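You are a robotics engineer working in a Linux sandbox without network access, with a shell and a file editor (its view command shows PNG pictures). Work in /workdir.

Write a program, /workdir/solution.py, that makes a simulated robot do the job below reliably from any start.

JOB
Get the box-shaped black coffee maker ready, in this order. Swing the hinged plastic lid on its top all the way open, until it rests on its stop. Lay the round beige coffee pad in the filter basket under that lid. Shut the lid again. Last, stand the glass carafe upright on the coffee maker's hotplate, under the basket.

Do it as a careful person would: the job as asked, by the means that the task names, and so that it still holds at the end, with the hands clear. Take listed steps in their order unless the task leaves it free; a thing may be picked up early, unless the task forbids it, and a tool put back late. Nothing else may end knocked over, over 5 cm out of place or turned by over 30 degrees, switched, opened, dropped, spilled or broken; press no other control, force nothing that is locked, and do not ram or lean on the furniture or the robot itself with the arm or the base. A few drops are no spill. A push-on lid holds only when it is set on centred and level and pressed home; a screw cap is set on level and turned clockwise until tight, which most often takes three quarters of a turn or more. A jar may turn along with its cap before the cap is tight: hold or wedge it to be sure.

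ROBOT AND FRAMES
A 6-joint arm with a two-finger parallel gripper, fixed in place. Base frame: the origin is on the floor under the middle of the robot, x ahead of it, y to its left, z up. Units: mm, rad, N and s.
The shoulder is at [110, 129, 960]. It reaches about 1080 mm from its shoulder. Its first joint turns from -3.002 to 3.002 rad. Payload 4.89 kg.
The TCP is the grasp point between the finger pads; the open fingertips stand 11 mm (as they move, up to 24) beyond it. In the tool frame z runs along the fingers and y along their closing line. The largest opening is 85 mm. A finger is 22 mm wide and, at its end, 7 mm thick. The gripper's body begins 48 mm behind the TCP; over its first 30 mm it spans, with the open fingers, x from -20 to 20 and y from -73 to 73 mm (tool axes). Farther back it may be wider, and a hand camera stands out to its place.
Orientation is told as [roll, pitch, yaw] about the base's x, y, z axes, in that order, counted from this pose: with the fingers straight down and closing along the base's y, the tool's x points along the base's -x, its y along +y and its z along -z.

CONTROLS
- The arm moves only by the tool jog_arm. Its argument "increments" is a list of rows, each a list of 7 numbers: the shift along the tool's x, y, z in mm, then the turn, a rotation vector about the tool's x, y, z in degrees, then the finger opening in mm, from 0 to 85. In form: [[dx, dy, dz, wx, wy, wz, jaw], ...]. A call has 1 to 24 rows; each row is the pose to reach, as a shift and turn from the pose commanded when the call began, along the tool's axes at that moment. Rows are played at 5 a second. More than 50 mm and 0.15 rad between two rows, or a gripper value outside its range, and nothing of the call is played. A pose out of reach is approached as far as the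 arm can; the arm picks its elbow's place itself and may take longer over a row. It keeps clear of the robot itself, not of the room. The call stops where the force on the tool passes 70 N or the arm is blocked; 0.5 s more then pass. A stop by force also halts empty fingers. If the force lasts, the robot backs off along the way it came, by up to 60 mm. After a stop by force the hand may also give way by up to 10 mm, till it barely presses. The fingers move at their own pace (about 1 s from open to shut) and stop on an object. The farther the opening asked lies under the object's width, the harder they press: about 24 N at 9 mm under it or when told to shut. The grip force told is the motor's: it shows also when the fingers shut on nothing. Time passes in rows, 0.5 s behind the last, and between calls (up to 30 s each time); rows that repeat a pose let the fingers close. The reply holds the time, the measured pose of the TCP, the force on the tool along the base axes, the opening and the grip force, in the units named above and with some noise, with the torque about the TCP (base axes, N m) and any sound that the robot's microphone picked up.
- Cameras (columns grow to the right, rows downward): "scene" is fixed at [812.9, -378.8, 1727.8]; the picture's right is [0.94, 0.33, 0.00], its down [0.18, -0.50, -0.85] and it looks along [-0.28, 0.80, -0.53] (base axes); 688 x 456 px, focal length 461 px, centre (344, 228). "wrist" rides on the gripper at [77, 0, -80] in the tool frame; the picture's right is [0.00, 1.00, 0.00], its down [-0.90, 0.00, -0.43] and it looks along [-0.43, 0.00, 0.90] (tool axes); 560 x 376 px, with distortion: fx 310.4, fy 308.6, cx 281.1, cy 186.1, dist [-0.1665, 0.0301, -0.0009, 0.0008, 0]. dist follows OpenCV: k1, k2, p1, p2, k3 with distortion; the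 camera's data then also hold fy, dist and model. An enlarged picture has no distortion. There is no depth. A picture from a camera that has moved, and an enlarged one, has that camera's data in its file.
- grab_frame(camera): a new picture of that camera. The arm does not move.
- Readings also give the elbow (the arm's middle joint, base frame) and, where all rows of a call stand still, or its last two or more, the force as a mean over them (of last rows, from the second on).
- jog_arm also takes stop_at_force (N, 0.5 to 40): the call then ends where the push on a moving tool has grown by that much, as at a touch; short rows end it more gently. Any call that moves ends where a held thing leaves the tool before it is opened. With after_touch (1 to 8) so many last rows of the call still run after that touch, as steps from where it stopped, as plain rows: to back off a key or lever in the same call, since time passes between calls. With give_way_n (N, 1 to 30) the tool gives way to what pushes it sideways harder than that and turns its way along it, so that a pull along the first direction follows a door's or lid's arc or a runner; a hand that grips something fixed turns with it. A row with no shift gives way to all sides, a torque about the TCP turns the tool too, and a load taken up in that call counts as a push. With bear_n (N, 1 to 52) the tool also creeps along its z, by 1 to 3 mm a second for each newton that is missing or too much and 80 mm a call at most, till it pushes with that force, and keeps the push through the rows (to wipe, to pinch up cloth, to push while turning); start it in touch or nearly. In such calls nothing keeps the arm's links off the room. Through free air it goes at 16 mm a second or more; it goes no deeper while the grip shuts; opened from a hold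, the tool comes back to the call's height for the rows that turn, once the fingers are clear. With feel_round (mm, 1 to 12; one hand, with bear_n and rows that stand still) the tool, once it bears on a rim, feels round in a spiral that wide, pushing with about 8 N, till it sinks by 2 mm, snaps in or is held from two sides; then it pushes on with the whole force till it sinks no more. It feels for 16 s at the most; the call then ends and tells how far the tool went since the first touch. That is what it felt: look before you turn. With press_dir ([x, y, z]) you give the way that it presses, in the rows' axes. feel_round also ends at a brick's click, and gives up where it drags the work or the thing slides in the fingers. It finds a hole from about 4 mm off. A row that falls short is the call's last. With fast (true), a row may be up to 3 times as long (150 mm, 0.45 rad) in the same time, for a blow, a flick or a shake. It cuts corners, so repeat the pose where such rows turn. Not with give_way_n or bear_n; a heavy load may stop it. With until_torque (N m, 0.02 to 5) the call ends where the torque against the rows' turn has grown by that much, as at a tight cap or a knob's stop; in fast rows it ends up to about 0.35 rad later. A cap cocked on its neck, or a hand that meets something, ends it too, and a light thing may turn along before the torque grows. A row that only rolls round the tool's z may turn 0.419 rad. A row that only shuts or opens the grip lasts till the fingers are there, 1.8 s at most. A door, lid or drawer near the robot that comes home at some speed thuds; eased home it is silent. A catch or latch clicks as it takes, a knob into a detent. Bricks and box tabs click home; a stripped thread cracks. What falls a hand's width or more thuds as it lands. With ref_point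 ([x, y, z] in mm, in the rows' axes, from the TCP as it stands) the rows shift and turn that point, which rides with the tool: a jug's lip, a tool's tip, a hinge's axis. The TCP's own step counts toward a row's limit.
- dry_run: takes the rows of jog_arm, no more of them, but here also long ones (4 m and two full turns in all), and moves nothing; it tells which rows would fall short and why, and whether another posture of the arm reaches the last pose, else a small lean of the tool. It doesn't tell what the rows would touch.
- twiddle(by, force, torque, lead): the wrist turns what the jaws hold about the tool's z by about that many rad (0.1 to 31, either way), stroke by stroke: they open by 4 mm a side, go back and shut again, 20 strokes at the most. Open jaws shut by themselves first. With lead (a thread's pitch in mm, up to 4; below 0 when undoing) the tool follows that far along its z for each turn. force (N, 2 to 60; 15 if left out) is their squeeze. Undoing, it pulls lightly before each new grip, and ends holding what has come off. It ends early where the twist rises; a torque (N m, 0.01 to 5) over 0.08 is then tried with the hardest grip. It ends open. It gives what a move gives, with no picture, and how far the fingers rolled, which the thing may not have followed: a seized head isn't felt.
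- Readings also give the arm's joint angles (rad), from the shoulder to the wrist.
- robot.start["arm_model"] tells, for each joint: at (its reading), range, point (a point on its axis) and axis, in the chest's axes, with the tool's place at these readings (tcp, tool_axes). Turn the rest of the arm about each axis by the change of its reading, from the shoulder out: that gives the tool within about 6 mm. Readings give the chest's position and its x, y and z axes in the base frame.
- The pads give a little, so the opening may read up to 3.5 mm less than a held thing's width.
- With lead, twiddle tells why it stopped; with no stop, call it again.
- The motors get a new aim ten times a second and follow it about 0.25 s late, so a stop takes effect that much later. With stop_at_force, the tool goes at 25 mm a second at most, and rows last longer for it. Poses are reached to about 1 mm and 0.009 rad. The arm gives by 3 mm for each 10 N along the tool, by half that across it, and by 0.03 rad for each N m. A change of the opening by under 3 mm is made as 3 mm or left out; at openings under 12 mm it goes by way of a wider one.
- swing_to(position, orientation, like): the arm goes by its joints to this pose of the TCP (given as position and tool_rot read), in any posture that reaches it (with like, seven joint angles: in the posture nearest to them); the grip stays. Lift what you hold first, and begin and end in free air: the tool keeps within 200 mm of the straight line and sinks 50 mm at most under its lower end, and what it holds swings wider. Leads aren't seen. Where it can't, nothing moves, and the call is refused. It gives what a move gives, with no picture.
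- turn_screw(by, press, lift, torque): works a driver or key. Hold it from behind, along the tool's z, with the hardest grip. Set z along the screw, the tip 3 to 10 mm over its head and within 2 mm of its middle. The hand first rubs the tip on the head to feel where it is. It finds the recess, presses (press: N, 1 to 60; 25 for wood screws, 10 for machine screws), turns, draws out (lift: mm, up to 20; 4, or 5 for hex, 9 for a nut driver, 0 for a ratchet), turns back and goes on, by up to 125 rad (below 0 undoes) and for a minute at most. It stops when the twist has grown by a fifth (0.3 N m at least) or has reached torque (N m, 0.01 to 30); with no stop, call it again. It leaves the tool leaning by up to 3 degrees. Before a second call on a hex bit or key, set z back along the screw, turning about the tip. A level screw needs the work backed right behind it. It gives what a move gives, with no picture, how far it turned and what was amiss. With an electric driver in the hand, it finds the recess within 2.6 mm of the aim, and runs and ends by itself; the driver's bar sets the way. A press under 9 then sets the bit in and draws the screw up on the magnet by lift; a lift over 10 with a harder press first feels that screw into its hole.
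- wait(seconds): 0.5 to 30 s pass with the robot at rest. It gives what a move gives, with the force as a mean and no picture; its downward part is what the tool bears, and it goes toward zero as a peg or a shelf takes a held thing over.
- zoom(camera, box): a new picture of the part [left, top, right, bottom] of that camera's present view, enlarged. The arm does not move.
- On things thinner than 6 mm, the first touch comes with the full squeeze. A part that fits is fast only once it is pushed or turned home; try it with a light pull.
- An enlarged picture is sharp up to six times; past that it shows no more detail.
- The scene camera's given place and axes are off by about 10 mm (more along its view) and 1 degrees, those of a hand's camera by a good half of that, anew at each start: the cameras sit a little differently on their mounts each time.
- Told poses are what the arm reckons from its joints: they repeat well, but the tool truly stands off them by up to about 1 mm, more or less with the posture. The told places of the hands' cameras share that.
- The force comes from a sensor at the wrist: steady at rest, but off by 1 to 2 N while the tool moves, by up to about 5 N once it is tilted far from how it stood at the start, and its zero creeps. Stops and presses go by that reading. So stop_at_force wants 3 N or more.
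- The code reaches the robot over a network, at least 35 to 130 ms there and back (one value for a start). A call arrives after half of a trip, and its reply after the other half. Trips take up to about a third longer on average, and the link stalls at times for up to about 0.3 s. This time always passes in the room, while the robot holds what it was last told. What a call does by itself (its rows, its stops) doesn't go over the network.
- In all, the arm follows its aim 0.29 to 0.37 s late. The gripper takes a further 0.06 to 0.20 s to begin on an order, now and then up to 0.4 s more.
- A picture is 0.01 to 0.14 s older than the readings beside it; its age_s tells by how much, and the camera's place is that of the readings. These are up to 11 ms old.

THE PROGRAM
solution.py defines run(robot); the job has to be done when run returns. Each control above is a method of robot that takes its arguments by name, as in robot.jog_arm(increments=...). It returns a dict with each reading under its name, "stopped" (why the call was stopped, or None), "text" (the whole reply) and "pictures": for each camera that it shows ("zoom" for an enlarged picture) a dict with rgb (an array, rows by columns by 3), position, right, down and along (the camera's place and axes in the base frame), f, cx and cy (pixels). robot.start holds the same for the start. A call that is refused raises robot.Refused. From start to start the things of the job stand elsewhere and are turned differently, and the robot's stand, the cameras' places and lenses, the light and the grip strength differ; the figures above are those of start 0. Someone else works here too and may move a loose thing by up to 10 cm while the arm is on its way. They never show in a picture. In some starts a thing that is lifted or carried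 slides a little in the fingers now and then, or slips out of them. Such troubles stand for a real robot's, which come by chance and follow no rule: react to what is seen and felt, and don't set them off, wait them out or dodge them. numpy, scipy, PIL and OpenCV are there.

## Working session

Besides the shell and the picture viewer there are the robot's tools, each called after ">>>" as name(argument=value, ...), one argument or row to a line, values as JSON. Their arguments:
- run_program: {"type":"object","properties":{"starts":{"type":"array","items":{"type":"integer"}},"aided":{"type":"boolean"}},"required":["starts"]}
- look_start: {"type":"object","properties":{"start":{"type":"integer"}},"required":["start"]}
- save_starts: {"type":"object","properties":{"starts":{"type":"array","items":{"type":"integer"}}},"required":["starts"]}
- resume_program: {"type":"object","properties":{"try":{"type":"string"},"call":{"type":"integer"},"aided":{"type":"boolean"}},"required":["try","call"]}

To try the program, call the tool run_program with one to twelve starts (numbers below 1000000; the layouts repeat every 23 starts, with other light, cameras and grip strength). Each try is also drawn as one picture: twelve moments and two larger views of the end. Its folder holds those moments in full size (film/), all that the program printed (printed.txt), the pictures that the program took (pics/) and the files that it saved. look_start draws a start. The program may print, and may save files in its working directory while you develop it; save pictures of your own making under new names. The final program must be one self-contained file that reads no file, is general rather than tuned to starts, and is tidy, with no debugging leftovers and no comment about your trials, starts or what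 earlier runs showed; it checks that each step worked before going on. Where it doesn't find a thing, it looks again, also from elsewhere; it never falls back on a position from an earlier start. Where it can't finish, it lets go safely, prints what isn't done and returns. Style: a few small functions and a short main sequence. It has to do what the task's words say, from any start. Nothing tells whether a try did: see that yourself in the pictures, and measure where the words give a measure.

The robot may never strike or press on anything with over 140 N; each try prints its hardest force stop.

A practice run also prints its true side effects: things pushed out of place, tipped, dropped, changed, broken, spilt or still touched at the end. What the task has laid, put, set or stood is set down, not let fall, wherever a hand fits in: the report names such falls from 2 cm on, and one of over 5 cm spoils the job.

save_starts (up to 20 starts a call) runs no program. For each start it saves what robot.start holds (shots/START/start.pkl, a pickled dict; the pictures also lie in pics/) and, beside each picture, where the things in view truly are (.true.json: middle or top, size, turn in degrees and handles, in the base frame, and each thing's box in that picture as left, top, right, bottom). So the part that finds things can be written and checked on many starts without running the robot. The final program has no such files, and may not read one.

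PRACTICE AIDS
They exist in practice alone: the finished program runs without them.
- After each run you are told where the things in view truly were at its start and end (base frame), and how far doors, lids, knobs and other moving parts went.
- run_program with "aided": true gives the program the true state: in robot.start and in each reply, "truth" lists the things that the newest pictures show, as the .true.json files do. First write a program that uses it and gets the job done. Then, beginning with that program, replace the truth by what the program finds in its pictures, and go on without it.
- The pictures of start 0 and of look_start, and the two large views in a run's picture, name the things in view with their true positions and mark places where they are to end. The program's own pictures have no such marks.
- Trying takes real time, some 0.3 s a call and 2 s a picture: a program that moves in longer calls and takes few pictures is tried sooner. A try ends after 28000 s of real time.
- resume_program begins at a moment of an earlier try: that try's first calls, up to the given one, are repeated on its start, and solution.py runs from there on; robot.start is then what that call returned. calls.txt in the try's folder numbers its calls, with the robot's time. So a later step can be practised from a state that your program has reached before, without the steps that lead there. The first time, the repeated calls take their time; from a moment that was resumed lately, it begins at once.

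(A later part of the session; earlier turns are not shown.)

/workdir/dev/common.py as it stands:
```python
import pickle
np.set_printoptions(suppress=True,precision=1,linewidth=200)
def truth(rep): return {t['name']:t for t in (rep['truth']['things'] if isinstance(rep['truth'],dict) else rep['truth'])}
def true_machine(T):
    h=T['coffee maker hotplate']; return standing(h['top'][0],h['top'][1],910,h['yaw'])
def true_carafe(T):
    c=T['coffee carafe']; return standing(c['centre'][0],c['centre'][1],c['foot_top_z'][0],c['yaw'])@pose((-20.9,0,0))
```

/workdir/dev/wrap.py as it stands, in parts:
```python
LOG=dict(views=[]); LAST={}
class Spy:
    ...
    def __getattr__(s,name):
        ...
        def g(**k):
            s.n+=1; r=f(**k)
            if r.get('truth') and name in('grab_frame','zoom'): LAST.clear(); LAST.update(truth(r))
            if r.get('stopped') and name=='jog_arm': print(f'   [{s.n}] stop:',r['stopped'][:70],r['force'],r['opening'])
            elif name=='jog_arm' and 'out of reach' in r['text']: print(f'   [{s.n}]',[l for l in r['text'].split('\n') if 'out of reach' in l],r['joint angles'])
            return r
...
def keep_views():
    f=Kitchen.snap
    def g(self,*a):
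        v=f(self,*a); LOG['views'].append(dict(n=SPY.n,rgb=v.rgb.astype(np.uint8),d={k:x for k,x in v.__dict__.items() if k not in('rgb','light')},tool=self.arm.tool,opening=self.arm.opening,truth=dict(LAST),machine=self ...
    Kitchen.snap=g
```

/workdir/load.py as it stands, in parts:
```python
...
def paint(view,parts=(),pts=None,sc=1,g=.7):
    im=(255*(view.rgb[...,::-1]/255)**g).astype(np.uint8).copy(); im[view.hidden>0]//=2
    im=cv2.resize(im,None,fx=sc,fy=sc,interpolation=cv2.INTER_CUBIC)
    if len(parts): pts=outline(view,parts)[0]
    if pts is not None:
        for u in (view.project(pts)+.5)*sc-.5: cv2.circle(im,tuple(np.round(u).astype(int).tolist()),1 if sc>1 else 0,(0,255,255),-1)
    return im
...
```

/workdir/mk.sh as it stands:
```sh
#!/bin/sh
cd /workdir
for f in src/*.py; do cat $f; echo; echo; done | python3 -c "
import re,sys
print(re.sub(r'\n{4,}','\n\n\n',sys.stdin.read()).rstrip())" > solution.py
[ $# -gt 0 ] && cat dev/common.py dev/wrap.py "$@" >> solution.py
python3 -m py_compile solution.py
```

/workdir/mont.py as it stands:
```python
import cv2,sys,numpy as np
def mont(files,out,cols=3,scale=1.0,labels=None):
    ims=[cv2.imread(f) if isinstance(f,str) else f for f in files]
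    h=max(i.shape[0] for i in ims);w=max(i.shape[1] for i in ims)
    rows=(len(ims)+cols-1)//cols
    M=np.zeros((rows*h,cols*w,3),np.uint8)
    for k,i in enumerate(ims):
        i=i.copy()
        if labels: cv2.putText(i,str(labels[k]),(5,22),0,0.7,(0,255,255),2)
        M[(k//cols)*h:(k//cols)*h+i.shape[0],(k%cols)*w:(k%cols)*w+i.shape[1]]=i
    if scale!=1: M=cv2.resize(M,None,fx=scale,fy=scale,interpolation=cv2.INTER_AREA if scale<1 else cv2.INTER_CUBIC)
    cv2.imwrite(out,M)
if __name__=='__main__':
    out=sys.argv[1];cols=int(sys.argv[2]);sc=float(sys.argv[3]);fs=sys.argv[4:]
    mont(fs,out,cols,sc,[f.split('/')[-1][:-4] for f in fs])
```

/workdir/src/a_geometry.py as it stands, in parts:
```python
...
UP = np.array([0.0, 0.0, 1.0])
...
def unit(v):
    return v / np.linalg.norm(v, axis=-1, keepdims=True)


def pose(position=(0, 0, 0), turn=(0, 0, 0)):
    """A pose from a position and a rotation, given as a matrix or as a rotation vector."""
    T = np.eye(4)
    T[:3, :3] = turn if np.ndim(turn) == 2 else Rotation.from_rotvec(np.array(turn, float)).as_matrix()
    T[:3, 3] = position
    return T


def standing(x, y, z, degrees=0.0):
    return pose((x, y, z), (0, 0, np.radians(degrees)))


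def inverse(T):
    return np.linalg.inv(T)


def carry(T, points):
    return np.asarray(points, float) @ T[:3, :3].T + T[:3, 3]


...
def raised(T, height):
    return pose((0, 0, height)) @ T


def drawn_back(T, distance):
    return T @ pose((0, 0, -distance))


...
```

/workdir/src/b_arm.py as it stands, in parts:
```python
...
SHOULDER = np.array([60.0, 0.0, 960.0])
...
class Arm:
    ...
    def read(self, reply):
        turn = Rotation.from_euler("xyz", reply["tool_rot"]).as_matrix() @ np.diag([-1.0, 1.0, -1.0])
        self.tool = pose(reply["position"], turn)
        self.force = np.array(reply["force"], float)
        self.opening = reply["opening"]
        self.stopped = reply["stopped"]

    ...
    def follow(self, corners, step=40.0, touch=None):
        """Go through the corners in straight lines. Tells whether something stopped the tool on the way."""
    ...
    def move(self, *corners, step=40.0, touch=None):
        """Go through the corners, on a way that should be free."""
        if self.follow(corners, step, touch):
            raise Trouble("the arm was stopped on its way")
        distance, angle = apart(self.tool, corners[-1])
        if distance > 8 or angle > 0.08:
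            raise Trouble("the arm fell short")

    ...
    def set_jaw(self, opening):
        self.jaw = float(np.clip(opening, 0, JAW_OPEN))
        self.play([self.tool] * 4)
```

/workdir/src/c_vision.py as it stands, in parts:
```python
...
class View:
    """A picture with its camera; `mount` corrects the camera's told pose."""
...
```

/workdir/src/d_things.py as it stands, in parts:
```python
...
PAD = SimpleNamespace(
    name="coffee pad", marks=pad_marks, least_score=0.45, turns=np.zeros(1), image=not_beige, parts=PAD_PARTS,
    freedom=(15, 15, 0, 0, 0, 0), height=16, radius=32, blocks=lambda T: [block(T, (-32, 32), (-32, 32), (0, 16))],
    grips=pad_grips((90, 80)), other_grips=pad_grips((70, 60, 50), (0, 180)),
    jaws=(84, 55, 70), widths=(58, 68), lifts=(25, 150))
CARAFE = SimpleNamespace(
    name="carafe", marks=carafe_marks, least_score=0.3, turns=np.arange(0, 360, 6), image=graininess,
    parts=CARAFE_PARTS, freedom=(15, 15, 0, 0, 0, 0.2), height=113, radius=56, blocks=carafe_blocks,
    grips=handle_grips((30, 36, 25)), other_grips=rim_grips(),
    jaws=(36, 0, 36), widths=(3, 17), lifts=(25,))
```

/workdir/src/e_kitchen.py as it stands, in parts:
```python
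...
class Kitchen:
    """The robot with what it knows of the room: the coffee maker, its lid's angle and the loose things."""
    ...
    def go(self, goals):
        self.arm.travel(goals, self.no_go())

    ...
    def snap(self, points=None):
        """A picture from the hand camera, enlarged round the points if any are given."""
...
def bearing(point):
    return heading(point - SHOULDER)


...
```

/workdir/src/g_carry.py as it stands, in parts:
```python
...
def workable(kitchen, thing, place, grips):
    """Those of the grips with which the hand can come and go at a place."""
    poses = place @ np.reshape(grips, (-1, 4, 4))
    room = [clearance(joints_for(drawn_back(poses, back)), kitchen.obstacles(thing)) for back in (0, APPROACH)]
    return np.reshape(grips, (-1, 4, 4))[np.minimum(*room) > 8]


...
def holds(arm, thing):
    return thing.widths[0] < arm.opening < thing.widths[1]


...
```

>>> run_program(
  starts=[0,13,16],
  aided=true,
)

```text
start 0: the program ran to its end; ended at 261 s after 152 calls; force stops 0; side effects: none; picture: runs/020_start0/film.png
truly, at the start (base frame, mm): coffee maker lid middle [392.0, 668.0, 1152.0], turned to -0.0 degrees (shut 0.0, open 88.0); coffee pad middle [711.0, 399.0, 918.0], turned -24.0 degrees; coffee carafe middle [914.0, 310.0, 966.0], turned -160.0 degrees; coffee maker hotplate top [392.0, 632.0, 948.0], turned 0.0 degrees
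truly, at the end (base frame, mm): coffee maker lid middle [392.0, 647.0, 1152.0], turned to -0.0 degrees (shut 0.0, open 88.0); coffee carafe middle [390.0, 588.0, 1003.0], turned -90.0 degrees; coffee maker hotplate top [392.0, 612.0, 947.0], turned -1.0 degrees; kettle lid middle [216.0, 618.0, 1130.0], turned to -0.0 degrees (shut 0.0, open 82.0); coffee maker power switch middle [426.0, 533.0, 926.0], turned to -0.0 degrees (shut 0.0, open 50.0); coffee maker middle [392.0, 649.0, 1030.0], turned -1.0 degrees; kettle middle [189.0, 622.0, 1029.0], turned 172.0 degrees; coffee tray middle [294.0, 630.0, 918.0], turned -1.0 degrees; kettle base middle [220.0, 618.0, 926.0], turned 172.0 degrees; mug middle [392.0, 809.0, 1399.0], turned 110.0 degrees; mug middle [485.0, 808.0, 1399.0], turned 68.0 degrees; mug middle [309.0, 809.0, 1399.0], turned 100.0 degrees; mug middle [590.0, 808.0, 1399.0], turned 68.0 degrees; mug middle [207.0, 795.0, 1399.0], turned 180.0 degrees
truly, parts that move: coffee maker lid turns from 0 (shut) to 88 (open) degrees: -0 at the start, -0 to 87.9 on the way, -0 at the end; coffee maker power switch turns from 0 (shut) to 50 (open) degrees: -0 at the start, -0 to -0 on the way, -0 at the end; toaster browning dial turns from 0 (shut) to 250 (open) degrees: 100 at the start, 100 to 100 on the way, 100 at the end; kettle lid turns from 0 (shut) to 82 (open) degrees: -0 at the start, -0 to -0 on the way, -0 at the end; tea cupboard teaspoon drawer slides from 0 (shut) to 400 (open) mm: 0 at the start, 0 to 0 on the way, 0 at the end; hand soap dispenser pump slides from 0 (shut) to 15 (open) mm: -0 at the start, -0 to -0 on the way, -0 at the end; toaster cancel button slides from 0 (shut) to 2 (open) mm: -0 at the start, -0 to -0 on the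 way, -0 at the end; toaster lever slides from 0 (shut) to 76 (open) mm: -0 at the start, -0 to -0 on the way, -0 at the end
[22] measure_machine lid -0.1 in room [-4.7 24.7 -0.2] 0.1 true -0.0 err [-0.7  0.7 -0.2] 0.1
[41] measure_machine lid 73.1 in room [ -0.5 -25.1  -0.5] -1.4 true 73.8 err [-0.2  1.5 -0.5] -0.3
[54] measure_machine lid 87.6 in room [  1.  -20.1  -0.6] -0.0 true 87.9 err [ 0.3  1.6 -0.6] 1.1
[56] locate False True
[56] pad_in_basket False
[60] locate afe err [-1.6  0.1  0. ] -0.1 tilt 0
[64] locate pad err [-1.8 -0.4  0. ] tilt 0
[66] locate pad err [-2.  -0.3  0. ] tilt 0
lay_pad: the coffee pad was missed
[76] measure_machine lid 87.6 in room [  0.6 -20.5  -0. ] -0.5 true 87.9 err [-0.2  1.2 -0. ] 0.7
[78] locate False True
[78] pad_in_basket False
[82] locate afe err [-1.4  0.2  0. ] -0.1 tilt 0
[86] locate pad err [-1.6 -0.9  0. ] tilt 0
[88] locate pad err [-1.8 -0.8  0. ] tilt 0
[90] take pad pitch 90 opening 64.0
   in hand pad err [-2.1 -1.6  1.3] tilt 1
   [94] stop: stopped in row 1: the force on the tool changed by as much as was aske [0.3, -1.5, 1.5] 64.0
   set down False pad err [-3.1 -1.2 -0. ] tilt 0
lay_pad: the coffee pad did not come to rest where it should
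[105] measure_machine lid 87.4 in room [  0.5 -19.9  -0.3] -0.3 true 87.9 err [-0.3  1.8 -0.3] 0.8
[107] locate pad err [-1.6  3.  -0.3] tilt 0
[107] pad_in_basket True
   [111] stop: stopped in row 12: the force on the tool changed by as much as was ask [1.2, -0.2, -3.1] 0.0
   [114] stop: stopped in row 14: the force on the tool changed by as much as was ask [2.2, -0.9, -2.6] 0.0
[121] measure_machine lid -0.0 in room [ -0.4 -20.6  -0.2] -0.7 true -0.0 err [-1.1  0.1 -0.2] 0.4
[125] locate afe err [-1.5  0.1  0. ] -0.0 tilt 0
[127] locate afe err [2.3 1.7 0. ] 0.2 tilt 0
[129] take afe pitch 30 opening 13.2
   in hand afe err [0.7 3.1 0.2] -0.4 tilt 0
   [134] stop: stopped in row 10: the force on the tool changed by as much as was ask [2.1, -0.6, -3.9] 13.7
   set down True afe err [0.9 3.2 0.8] -0.6 tilt 0
[137] carafe_on_hotplate True
The coffee maker is ready.

start 13: the program ran to its end; ended at 325 s after 163 calls; force stops 0; side effects: none; picture: runs/020_start13/film.png
truly, at the start (base frame, mm): coffee maker lid middle [618.0, -392.0, 1152.0], turned to -0.0 degrees (shut 0.0, open 88.0); coffee pad middle [104.0, -706.0, 918.0], turned 169.0 degrees; coffee carafe middle [160.0, -940.0, 966.0], turned 116.0 degrees; coffee maker hotplate top [582.0, -392.0, 948.0], turned -90.0 degrees; kettle lid middle [577.0, -219.0, 1130.0], turned to -0.0 degrees (shut 0.0, open 82.0)
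truly, at the end (base frame, mm): coffee maker lid middle [594.0, -392.0, 1152.0], turned to -0.0 degrees (shut 0.0, open 88.0); coffee carafe middle [534.0, -393.0, 1003.0], turned 179.0 degrees; coffee maker hotplate top [559.0, -392.0, 947.0], turned -91.0 degrees; coffee maker power switch middle [479.0, -425.0, 926.0], turned to -0.0 degrees (shut 0.0, open 50.0); kettle lid middle [567.0, -216.0, 1130.0], turned to -0.0 degrees (shut 0.0, open 82.0); coffee maker middle [596.0, -392.0, 1030.0], turned -91.0 degrees; kettle middle [572.0, -189.0, 1029.0], turned 82.0 degrees; coffee tray middle [578.0, -294.0, 918.0], turned -92.0 degrees; kettle base middle [567.0, -220.0, 926.0], turned 82.0 degrees; mug middle [759.0, -392.0, 1399.0], turned 20.0 degrees; mug middle [758.0, -485.0, 1399.0], turned -22.0 degrees; mug middle [759.0, -309.0, 1399.0], turned 10.0 degrees; mug middle [758.0, -590.0, 1399.0], turned -22.0 degrees; mug middle [745.0, -207.0, 1399.0], turned 90.0 degrees
truly, parts that move: coffee maker lid turns from 0 (shut) to 88 (open) degrees: -0 at the start, -0 to 88 on the way, -0 at the end; kettle lid turns from 0 (shut) to 82 (open) degrees: -0 at the start, -0 to -0 on the way, -0 at the end; coffee maker power switch turns from 0 (shut) to 50 (open) degrees: -0 at the start, -0 to -0 on the way, -0 at the end; tea cupboard teaspoon drawer slides from 0 (shut) to 400 (open) mm: 0 at the start, 0 to 0 on the way, 0 at the end; hand soap dispenser pump slides from 0 (shut) to 15 (open) mm: -0 at the start, -0 to -0 on the way, -0 at the end; crockery cupboard cutlery drawer slides from 0 (shut) to 440 (open) mm: 0 at the start, 0 to 0 on the way, 0 at the end
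[23] measure_machine lid -0.0 in room [-8.3  8.7 -0.2] 5.8 true -0.0 err [ 0.6 -0.5 -0.2] -0.2
[43] measure_machine lid 73.3 in room [ -0.4 -25.    0. ] -1.0 true 74.1 err [1.2 0.5 0. ] -0.2
[57] measure_machine lid 87.4 in room [ -0.7 -22.8  -0.3] -1.0 true 88.0 err [-0.2  0.7 -0.3] -0.1
[60] locate False True
[60] pad_in_basket False
[64] locate afe err [-0.7 -0.5  0. ] 0.4 tilt 0
[68] locate pad err [-1.1  0.   0. ] tilt 0
[70] locate pad err [-1.7 -1.1  0. ] tilt 0
lay_pad: the coffee pad was missed
[82] measure_machine lid 87.4 in room [ -0.5 -22.7  -0.3] -0.9 true 88.0 err [-0.   0.8 -0.3] -0.1
[85] locate False True
[85] pad_in_basket False
[89] locate afe err [-1.   0.3  0. ] 0.5 tilt 0
[93] locate pad err [-1.8  0.3  0. ] tilt 0
[95] locate pad err [-2.1 -1.6  0. ] tilt 0
[97] take pad pitch 90 opening 63.6
   in hand pad err [-1.9 -2.1 -0. ] tilt 0
   [101] stop: stopped in row 15: the force on the tool changed by as much as was ask [-2.0, -0.8, 1.0] 63.6
   [102] stop: stopped in row 4: the force on the tool changed by as much as was aske [-0.5, -0.7, 0.7] 63.6
   set down False pad err [-1.6 -2.1 -0.3] tilt 0
lay_pad: the coffee pad did not come to rest where it should
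[115] measure_machine lid 87.4 in room [ -0.4 -22.4  -0.1] -0.8 true 88.0 err [ 0.2  0.1 -0.1] 0.0
[118] locate pad err [ 1.9 -0.8 -0.1] tilt 0
[118] pad_in_basket True
   [122] stop: stopped in row 14: the force on the tool changed by as much as was ask [-3.5, -1.8, -3.0] 0.0
   [125] stop: stopped in row 15: the force on the tool changed by as much as was ask [-3.2, -1.7, -3.1] 0.0
[132] measure_machine lid 0.0 in room [  0.1 -23.2  -0.5] -0.5 true -0.0 err [ 0.6 -0.6 -0.5] 0.4
[136] locate afe err [-0.9 -0.2  0. ] 0.5 tilt 0
[138] locate afe err [ 0.5 -2.9  0. ] 0.4 tilt 0
[140] take afe pitch 36 opening 13.3
   in hand afe err [4.  0.6 1. ] 0.2 tilt 0
   [145] stop: stopped in row 10: the force on the tool changed by as much as was ask [-3.2, -1.9, -5.0] 13.3
   set down True afe err [3.4 0.7 0.5] 0.4 tilt 0
[148] carafe_on_hotplate True
The coffee maker is ready.

start 16: the program ran to its end; ended at 385 s after 235 calls; force stops 0; side effects: none; picture: runs/020_start16/film.png
truly, at the start (base frame, mm): coffee maker lid middle [442.0, 618.0, 1152.0], turned to -0.0 degrees (shut 0.0, open 88.0); coffee pad middle [983.0, 381.0, 918.0], turned -124.0 degrees; coffee carafe middle [821.0, 274.0, 966.0], turned -103.0 degrees; coffee maker hotplate top [442.0, 582.0, 948.0], turned 0.0 degrees
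truly, at the end (base frame, mm): coffee maker lid middle [412.0, 662.0, 1153.0], turned to -0.0 degrees (shut 0.0, open 88.0); coffee carafe middle [463.0, 458.0, 973.0], turned -97.0 degrees; coffee maker hotplate top [416.0, 629.0, 948.0], turned 8.0 degrees; coffee maker power switch middle [461.0, 556.0, 926.0], turned to -0.0 degrees (shut 0.0, open 50.0); kettle lid middle [251.0, 592.0, 1130.0], turned to -0.0 degrees (shut 0.0, open 82.0); coffee maker middle [411.0, 665.0, 1031.0], turned 8.0 degrees; kettle middle [223.0, 593.0, 1029.0], turned 179.0 degrees; coffee tray middle [324.0, 621.0, 918.0], turned 8.0 degrees; kettle base middle [254.0, 593.0, 926.0], turned 179.0 degrees; mug middle [535.0, 758.0, 1399.0], turned 68.0 degrees; mug middle [442.0, 759.0, 1399.0], turned 110.0 degrees; mug middle [359.0, 759.0, 1399.0], turned 100.0 degrees; mug middle [640.0, 758.0, 1399.0], turned 68.0 degrees
truly, parts that move: coffee maker lid turns from 0 (shut) to 88 (open) degrees: -0 at the start, -0 to 88 on the way, -0 at the end; coffee maker power switch turns from 0 (shut) to 50 (open) degrees: -0 at the start, -0 to -0 on the way, -0 at the end; toaster browning dial turns from 0 (shut) to 250 (open) degrees: 100 at the start, 100 to 100 on the way, 100 at the end; kettle lid turns from 0 (shut) to 82 (open) degrees: -0 at the start, -0 to -0 on the way, -0 at the end; tea cupboard teaspoon drawer slides from 0 (shut) to 400 (open) mm: 0 at the start, 0 to 0 on the way, 0 at the end; hand soap dispenser pump slides from 0 (shut) to 15 (open) mm: -0 at the start, -0 to -0 on the way, -0 at the end; toaster lever slides from 0 (shut) to 76 (open) mm: -0 at the start, -0 to -0 on the way, -0 at the end; toaster cancel button slides from 0 (shut) to 2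 (open) mm: -0 at the start, -0 to -0 on the way, -0 at the end
 locate afe err [1.2 0.2 0. ] 0.7 tilt 0
[94] locate pad err [0. 0. 0.] tilt 0
[96] locate pad err [-0.2  0.1  0. ] tilt 0
[98] take pad pitch 60 opening 63.6
   in hand pad err [ 0.2  0.2 -0.2] tilt 1
   [102] stop: stopped in row 10: the force on the tool changed by as much as was ask [2.7, -0.7, 1.3] 63.6
   set down True pad err [0.7 0.1 0. ] tilt 0
[109] locate pad err [0.3 0.2 0. ] tilt 0
[111] locate pad err [0.3 0.2 0. ] tilt 0
[113] take pad pitch 90 opening 63.6
   in hand pad err [-0.1 -0.1  1.1] tilt 0
   [117] stop: stopped in row 2: the force on the tool changed by as much as was aske [0.4, 0.4, 0.9] 62.4
   set down False pad err [ 0.4  0.3 -0. ] tilt 0
lay_pad: the coffee pad did not come to rest where it should
[128] measure_machine lid 87.3 in room [  1. -20.  -0.] -1.0 true 88.0 err [ 1.9  1.6 -0. ] 0.2
[130] locate pad err [ 0.8  3.  -0. ] tilt 0
[130] pad_in_basket True
   [134] stop: stopped in row 12: the force on the tool changed by as much as was ask [3.3, -4.6, -3.9] 0.0
   [137] stop: stopped in row 15: the force on the tool changed by as much as was ask [3.6, -4.7, -3.2] 0.0
[144] measure_machine lid -0.0 in room [ -0.3 -20.1  -0.3] -1.0 true -0.0 err [ 0.7  1.5 -0.3] 0.3
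[150] locate afe err [1.1 0.1 0. ] 0.6 tilt 0
[152] locate afe err [12.4 -1.1  0. ] -6.9 tilt 0
stand_carafe: the carafe has moved
[160] measure_machine lid 0.0 in room [ -0.5 -20.3  -0.1] -1.1 true -0.0 err [ 0.4  1.3 -0.1] 0.2
[166] locate afe err [1.2 0.5 0. ] 0.7 tilt 0
[168] locate afe err [11.3  0.1  0. ] -6.2 tilt 0
stand_carafe: the carafe has moved
[176] measure_machine lid 0.1 in room [ -0.1 -20.1  -0.4] -1.0 true -0.0 err [ 0.8  1.5 -0.4] 0.2
[182] locate afe err [1.  0.2 0. ] 0.7 tilt 0
[184] locate afe err [12.1 -1.2  0. ] -6.8 tilt 0
stand_carafe: the carafe has moved
[192] measure_machine lid 0.0 in room [ -0.1 -19.9  -0.3] -1.0 true -0.0 err [ 0.8  1.7 -0.3] 0.3
[198] locate afe err [0.9 0.1 0. ] 0.5 tilt 0
[200] locate afe err [1.6 4.2 0. ] 0.9 tilt 0
[202] take afe pitch 30 opening 14.0
   in hand afe err [-14.8  14.   24.7] 7.2 tilt 12
   [206] stop: stopped in row 2: the force on the tool changed by as much as was aske [4.3, -6.8, -5.4] 15.2
   [207] stop: stopped in row 4: the force on the tool changed by as much as was aske [4.4, -6.1, -5.4] 15.2
   set down False afe err [-21.1  87.   60.7] 7.3 tilt 24
stand_carafe: the carafe did not come to rest where it should
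stand_carafe: the coffee maker could not be measured
Not done: stand_carafe
```

```bash
cd /workdir && sed -n 64,72p runs/020_start0/calls.txt | cut -c1-400; echo; sed -n 89,99p runs/020_start0/calls.txt | cut -c1-300; echo;  head -30 runs/020_start16/printed.txt | cut -c1-200; sed -n 200,212p runs/020_start16/calls.txt | cut -c1-300
```

```text
64 116.5 s zoom
65 118.2 s jog_arm
66 118.3 s grab_frame
67 123.2 s jog_arm
68 125.3 s jog_arm
69 127.1 s jog_arm
70 130.4 s jog_arm
71 134.9 s jog_arm
72 134.9 s grab_frame

89 157.5 s jog_arm
90 159.6 s jog_arm
91 164.2 s jog_arm
92 164.3 s grab_frame
93 168.0 s jog_arm
94 168.8 s jog_arm
95 170.4 s jog_arm
96 172.1 s jog_arm
97 172.1 s grab_frame
98 173.8 s jog_arm
99 177.1 s jog_arm

[22] measure_machine lid -0.0 in room [ 6.9 23.6 -0.1] 0.3 true -0.0 err [ 0.9  1.6 -0.1] 0.3
   [33] ["out of reach, approached as far as the arm can: row 1 (row 1: the arm can't take that pose from this posture; short by 0.0 mm and 0.087 rad)"] [0.691, 0.269, 0.0, 1.281, 1.588, 1.531, 0.714]
[41] measure_machine lid 73.2 in room [  0.3 -22.5  -0.4] -1.3 true 74.3 err [ 1.2  2.2 -0.4] -0.0
[54] measure_machine lid 87.7 in room [  0.4 -19.9  -0. ] -1.1 true 88.0 err [ 1.3  1.7 -0. ] 0.2
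[56] locate False True
[56] pad_in_basket False
[60] locate afe err [1.3 0.6 0. ] 0.3 tilt 0
[64] locate pad err [ 0.1 -0.1  0. ] tilt 0
[68] locate False True
[73] locate afe err [1.5 0.5 0. ] 0.3 tilt 0
[75] locate afe err [1.  4.6 0. ] 0.3 tilt 0
[77] take afe pitch 30 opening 14.0
   in hand afe err [ 1.1  4.1 -1.1] -0.0 tilt 0
   [81] stop: stopped in row 11: the force on the tool changed by as much as was ask [4.6, -3.9, -2.5] 14.0
   set down True afe err [1.6 3.  0. ] 0.7 tilt 0
[90] locate afe err [1.2 0.2 0. ] 0.7 tilt 0
[94] locate pad err [0. 0. 0.] tilt 0
[96] locate pad err [-0.2  0.1  0. ] tilt 0
[98] take pad pitch 60 opening 63.6
   in hand pad err [ 0.2  0.2 -0.2] tilt 1
   [102] stop: stopped in row 10: the force on the tool changed by as much as was ask [2.7, -0.7, 1.3] 63.6
   set down True pad err [0.7 0.1 0. ] tilt 0
[109] locate pad err [0.3 0.2 0. ] tilt 0
[111] locate pad err [0.3 0.2 0. ] tilt 0
[113] take pad pitch 90 opening 63.6
   in hand pad err [-0.1 -0.1  1.1] tilt 0
   [117] stop: stopped in row 2: the force on the tool changed by as much as was aske [0.4, 0.4, 0.9] 62.4
   set down False pad err [ 0.4  0.3 -0. ] tilt 0
lay_pad: the coffee pad did not come to rest where it should
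[128] measure_machine lid 87.3 in room [  1. -20.  -0.] -1.0 true 88.0 err [ 1.9  1.6 -0. ] 0.2
200 334.7 s grab_frame
201 340.0 s jog_arm
202 342.1 s jog_arm
203 347.6 s jog_arm
204 349.2 s jog_arm
205 349.3 s grab_frame
206 350.4 s jog_arm
207 351.8 s jog_arm
208 353.7 s jog_arm
209 355.4 s jog_arm
210 355.4 s grab_frame
211 357.1 s jog_arm
212 360.4 s jog_arm
```

View /workdir/runs/020_start16/film.png

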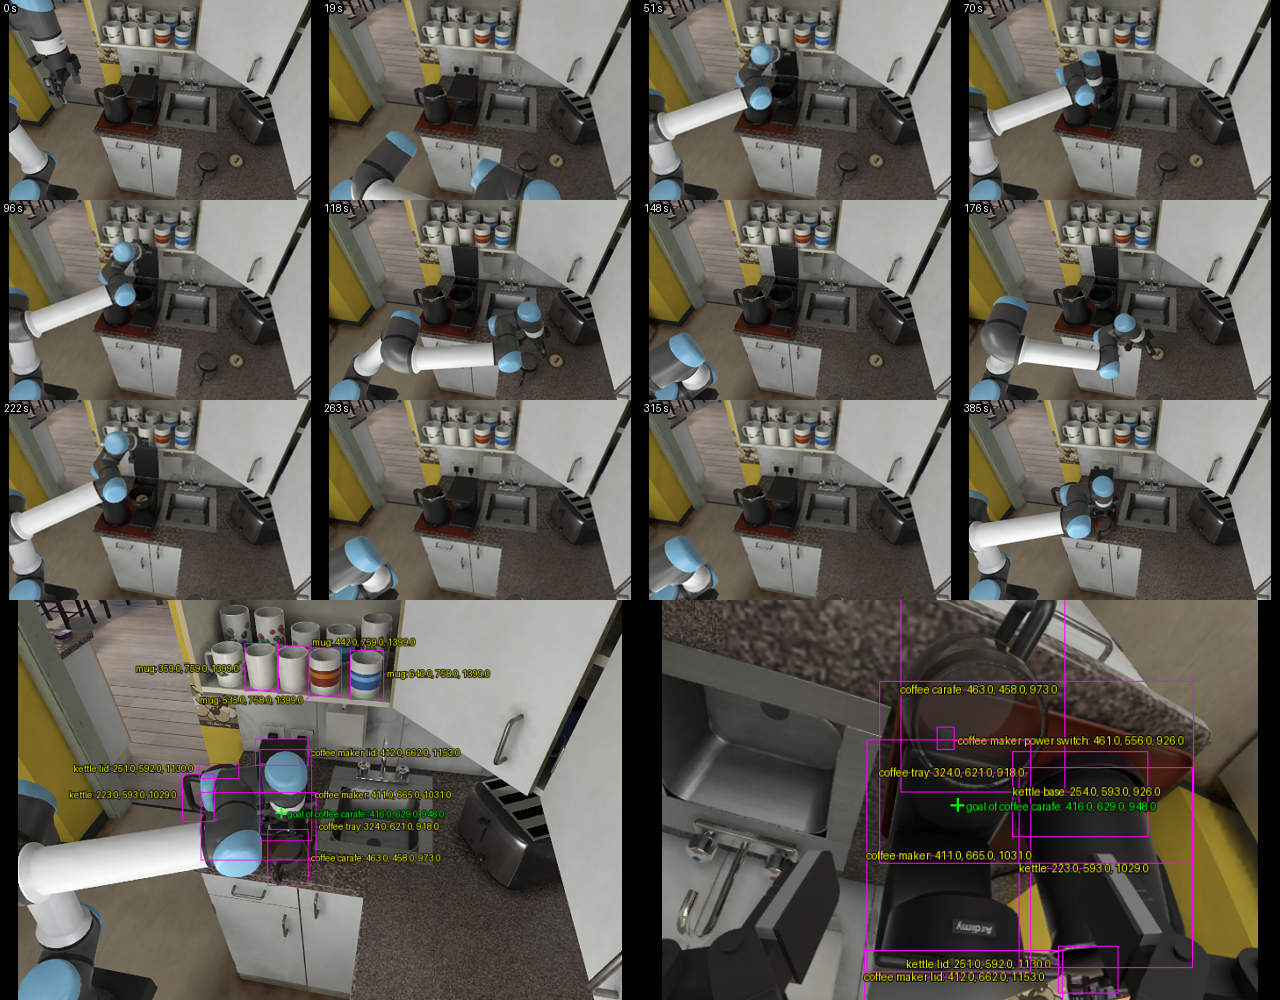

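```bash
cd /workdir && cat >> load.py <<'E'
def logged(run):
    out=[]
    for d in pickle.load(open(f'runs/{run}/log.pkl','rb'))['views']:
        v=View.__new__(View); v.__dict__.update(d['d']); v.rgb=d['rgb'].astype(np.float32); v.light=np.log(v.rgb.mean(2)+8); v.info=d; v.n=d['n']; out.append(v)
    return out
def small(im,w=450): return cv2.resize(im,(w,int(w*376/560)),interpolation=cv2.INTER_AREA)
E
cat > t.py <<'E'
exec(open('load.py').read())
V={r:{v.n:v for v in logged('020_start'+r)} for r in ('0','13','16')}
print({r:list(V[r]) for r in V})
sel=[('0',127),('0',132),('0',137),('16',75),('16',79),('16',152),('16',200),('16',205),('13',143)]
sel=[(r,n) for r,n in sel if n in V[r]]
mont([small(paint(V[r][n],g=.6)) for r,n in sel],'v/a.png',3,1,[f'{r}:{n}' for r,n in sel])
E
python3 t.py
```

```text
{'0': [3, 5, 7, 9, 11, 13, 15, 19, 22, 38, 41, 51, 54, 56, 60, 64, 66, 73, 76, 78, 82, 86, 88, 92, 97, 102, 105, 107, 118, 121, 125, 127, 132, 137, 140, 143, 146, 149, 152], '13': [3, 6, 8, 10, 12, 14, 16, 20, 23, 39, 43, 53, 57, 60, 64, 68, 70, 78, 82, 85, 89, 93, 95, 100, 105, 111, 115, 118, 129, 132, 136, 138, 143, 148, 151, 154, 157, 160, 163], '16': [3, 5, 7, 9, 11, 13, 15, 19, 22, 38, 41, 51, 54, 56, 60, 64, 68, 70, 73, 75, 79, 84, 87, 90, 94, 96, 100, 105, 109, 111, 115, 120, 125, 128, 130, 141, 144, 147, 150, 152, 157, 160, 163, 166, 168, 173, 176, 179, 182, 184, 189, 192, 195, 198, 200, 205, 210, 215, 218, 223, 226, 229, 232, 235]}
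```

View /workdir/v/a.png

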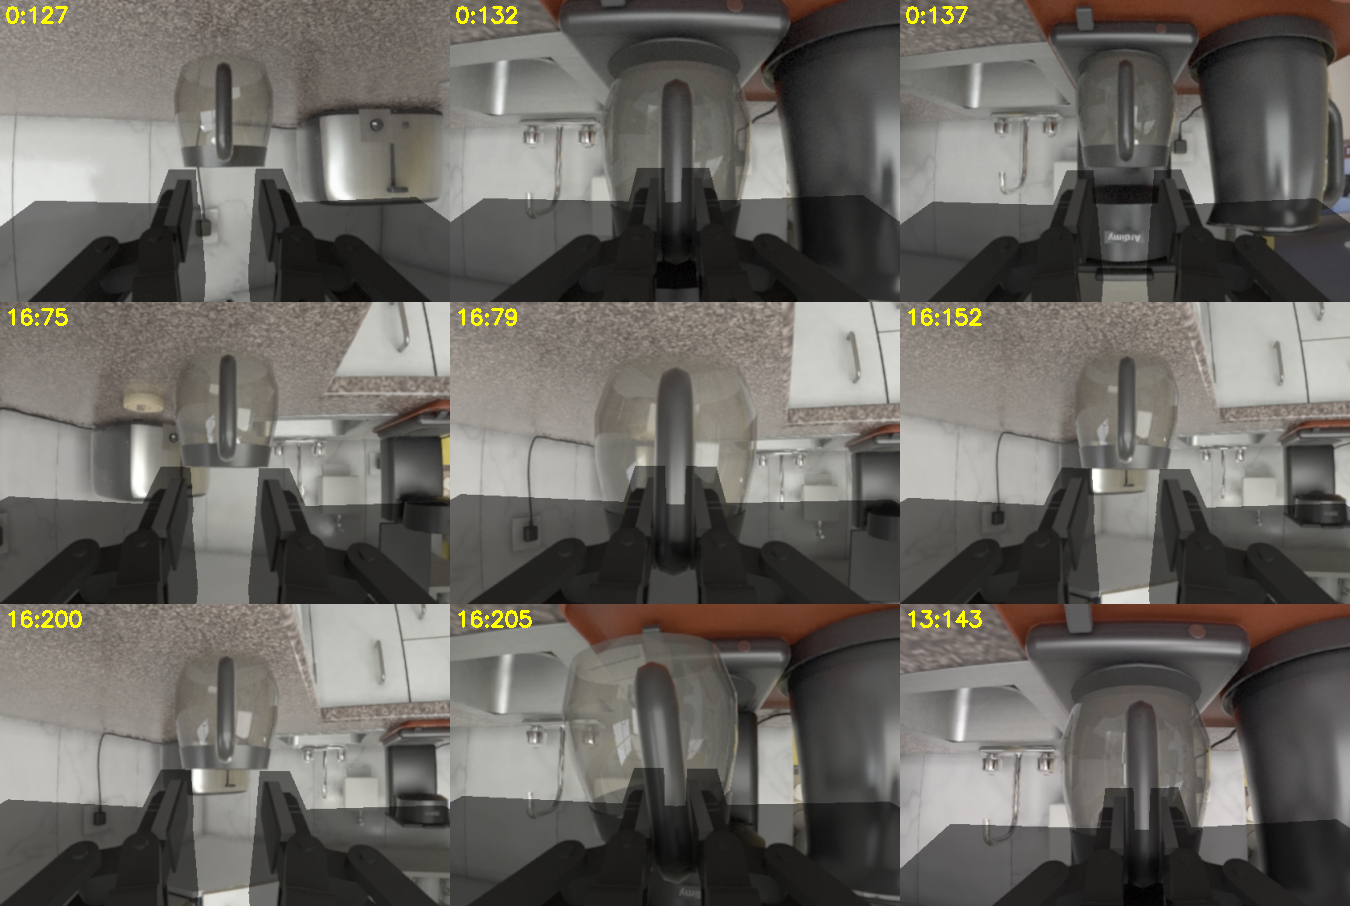

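```bash
cd /workdir && cat > dev/s1.py <<'E'
def run(robot):
    global SPY
    robot=SPY=Spy(robot); keep_views(); k=Kitchen(robot); arm=k.arm
    LAST.update(truth(robot.start)); k.room=k.machine=true_machine(LAST); C=true_carafe(LAST); k.places[CARAFE.name]=C
    P=standing(*LAST['coffee pad']['centre'][:2],910); k.places[PAD.name]=P
    try:
      for thing,name,n in ((CARAFE,'coffee carafe',14),(PAD,'coffee pad',8)):
        for tries in range(3):
            place=k.places[thing.name]
            if thing is PAD: place=standing(*place[:3,3],bearing(place[:3,3]))
            G=workable(k,thing,place,thing.grips+thing.other_grips)
            if not len(G): break
            g=G[0]; arm.jaw=thing.jaws[0]; k.go(drawn_back(place@g,100)); robot.wait(seconds=2); k.snap()
            now=true_carafe(LAST) if thing is CARAFE else standing(*LAST[name]['centre'][:2],910)
            if np.linalg.norm((now-place)[:3,3])>4: print(name,'moved',(now-place)[:2,3]); k.places[thing.name]=now; continue
            arm.move(place@g,step=10); arm.set_jaw(thing.jaws[1]); o=arm.opening; k.snap(); print(name,'pitch',round(np.degrees(np.arcsin(-g[2,2]))),o,arm.opening)
            prev=np.zeros(5); d=unit((SHOULDER-place[:3,3])*(1,1,0))
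            for i in range(n):
                X=pose(d*(60*(i%2))+35*UP)@place
                st=arm.follow([X@g],step=8); k.snap(); t=LAST.get(name)
                if not t: print('unseen'); break
                E=arm.tool@inverse(g); c=carry(inverse(E),t['centre'])-((20.9,0,56) if thing is CARAFE else (0,0,8))
                e=np.array([*c,t['tilt'],t['foot_top_z'][0]-E[2,3]])
                if np.abs(e-prev).max()>2.4: print('  ',i,'xyz,tilt,foot',e,arm.opening); prev=e
                if st: break
            if holds(arm,thing): arm.follow([raised(place@g,-5)],step=2,touch=5)
            arm.set_jaw(thing.jaws[2]); arm.follow([drawn_back(arm.tool,100)]); k.snap()
            if name in LAST: k.places[thing.name]=true_carafe(LAST) if thing is CARAFE else standing(*LAST[name]['centre'][:2],910)
            if not st: break
    except Trouble as e: print(e)
    finally: pickle.dump(LOG,open('log.pkl','wb'))
E
sed -i "s/print(f'   \[{s.n}\] stop:',r\['stopped'\]\[:70\],r\['force'\],r\['opening'\])/print(f'   [{s.n}] stop:',r['stopped'][11:34],r['force'],r['opening'])/" dev/wrap.py; ./mk.sh dev/s1.py
```

```text
(no output)
```

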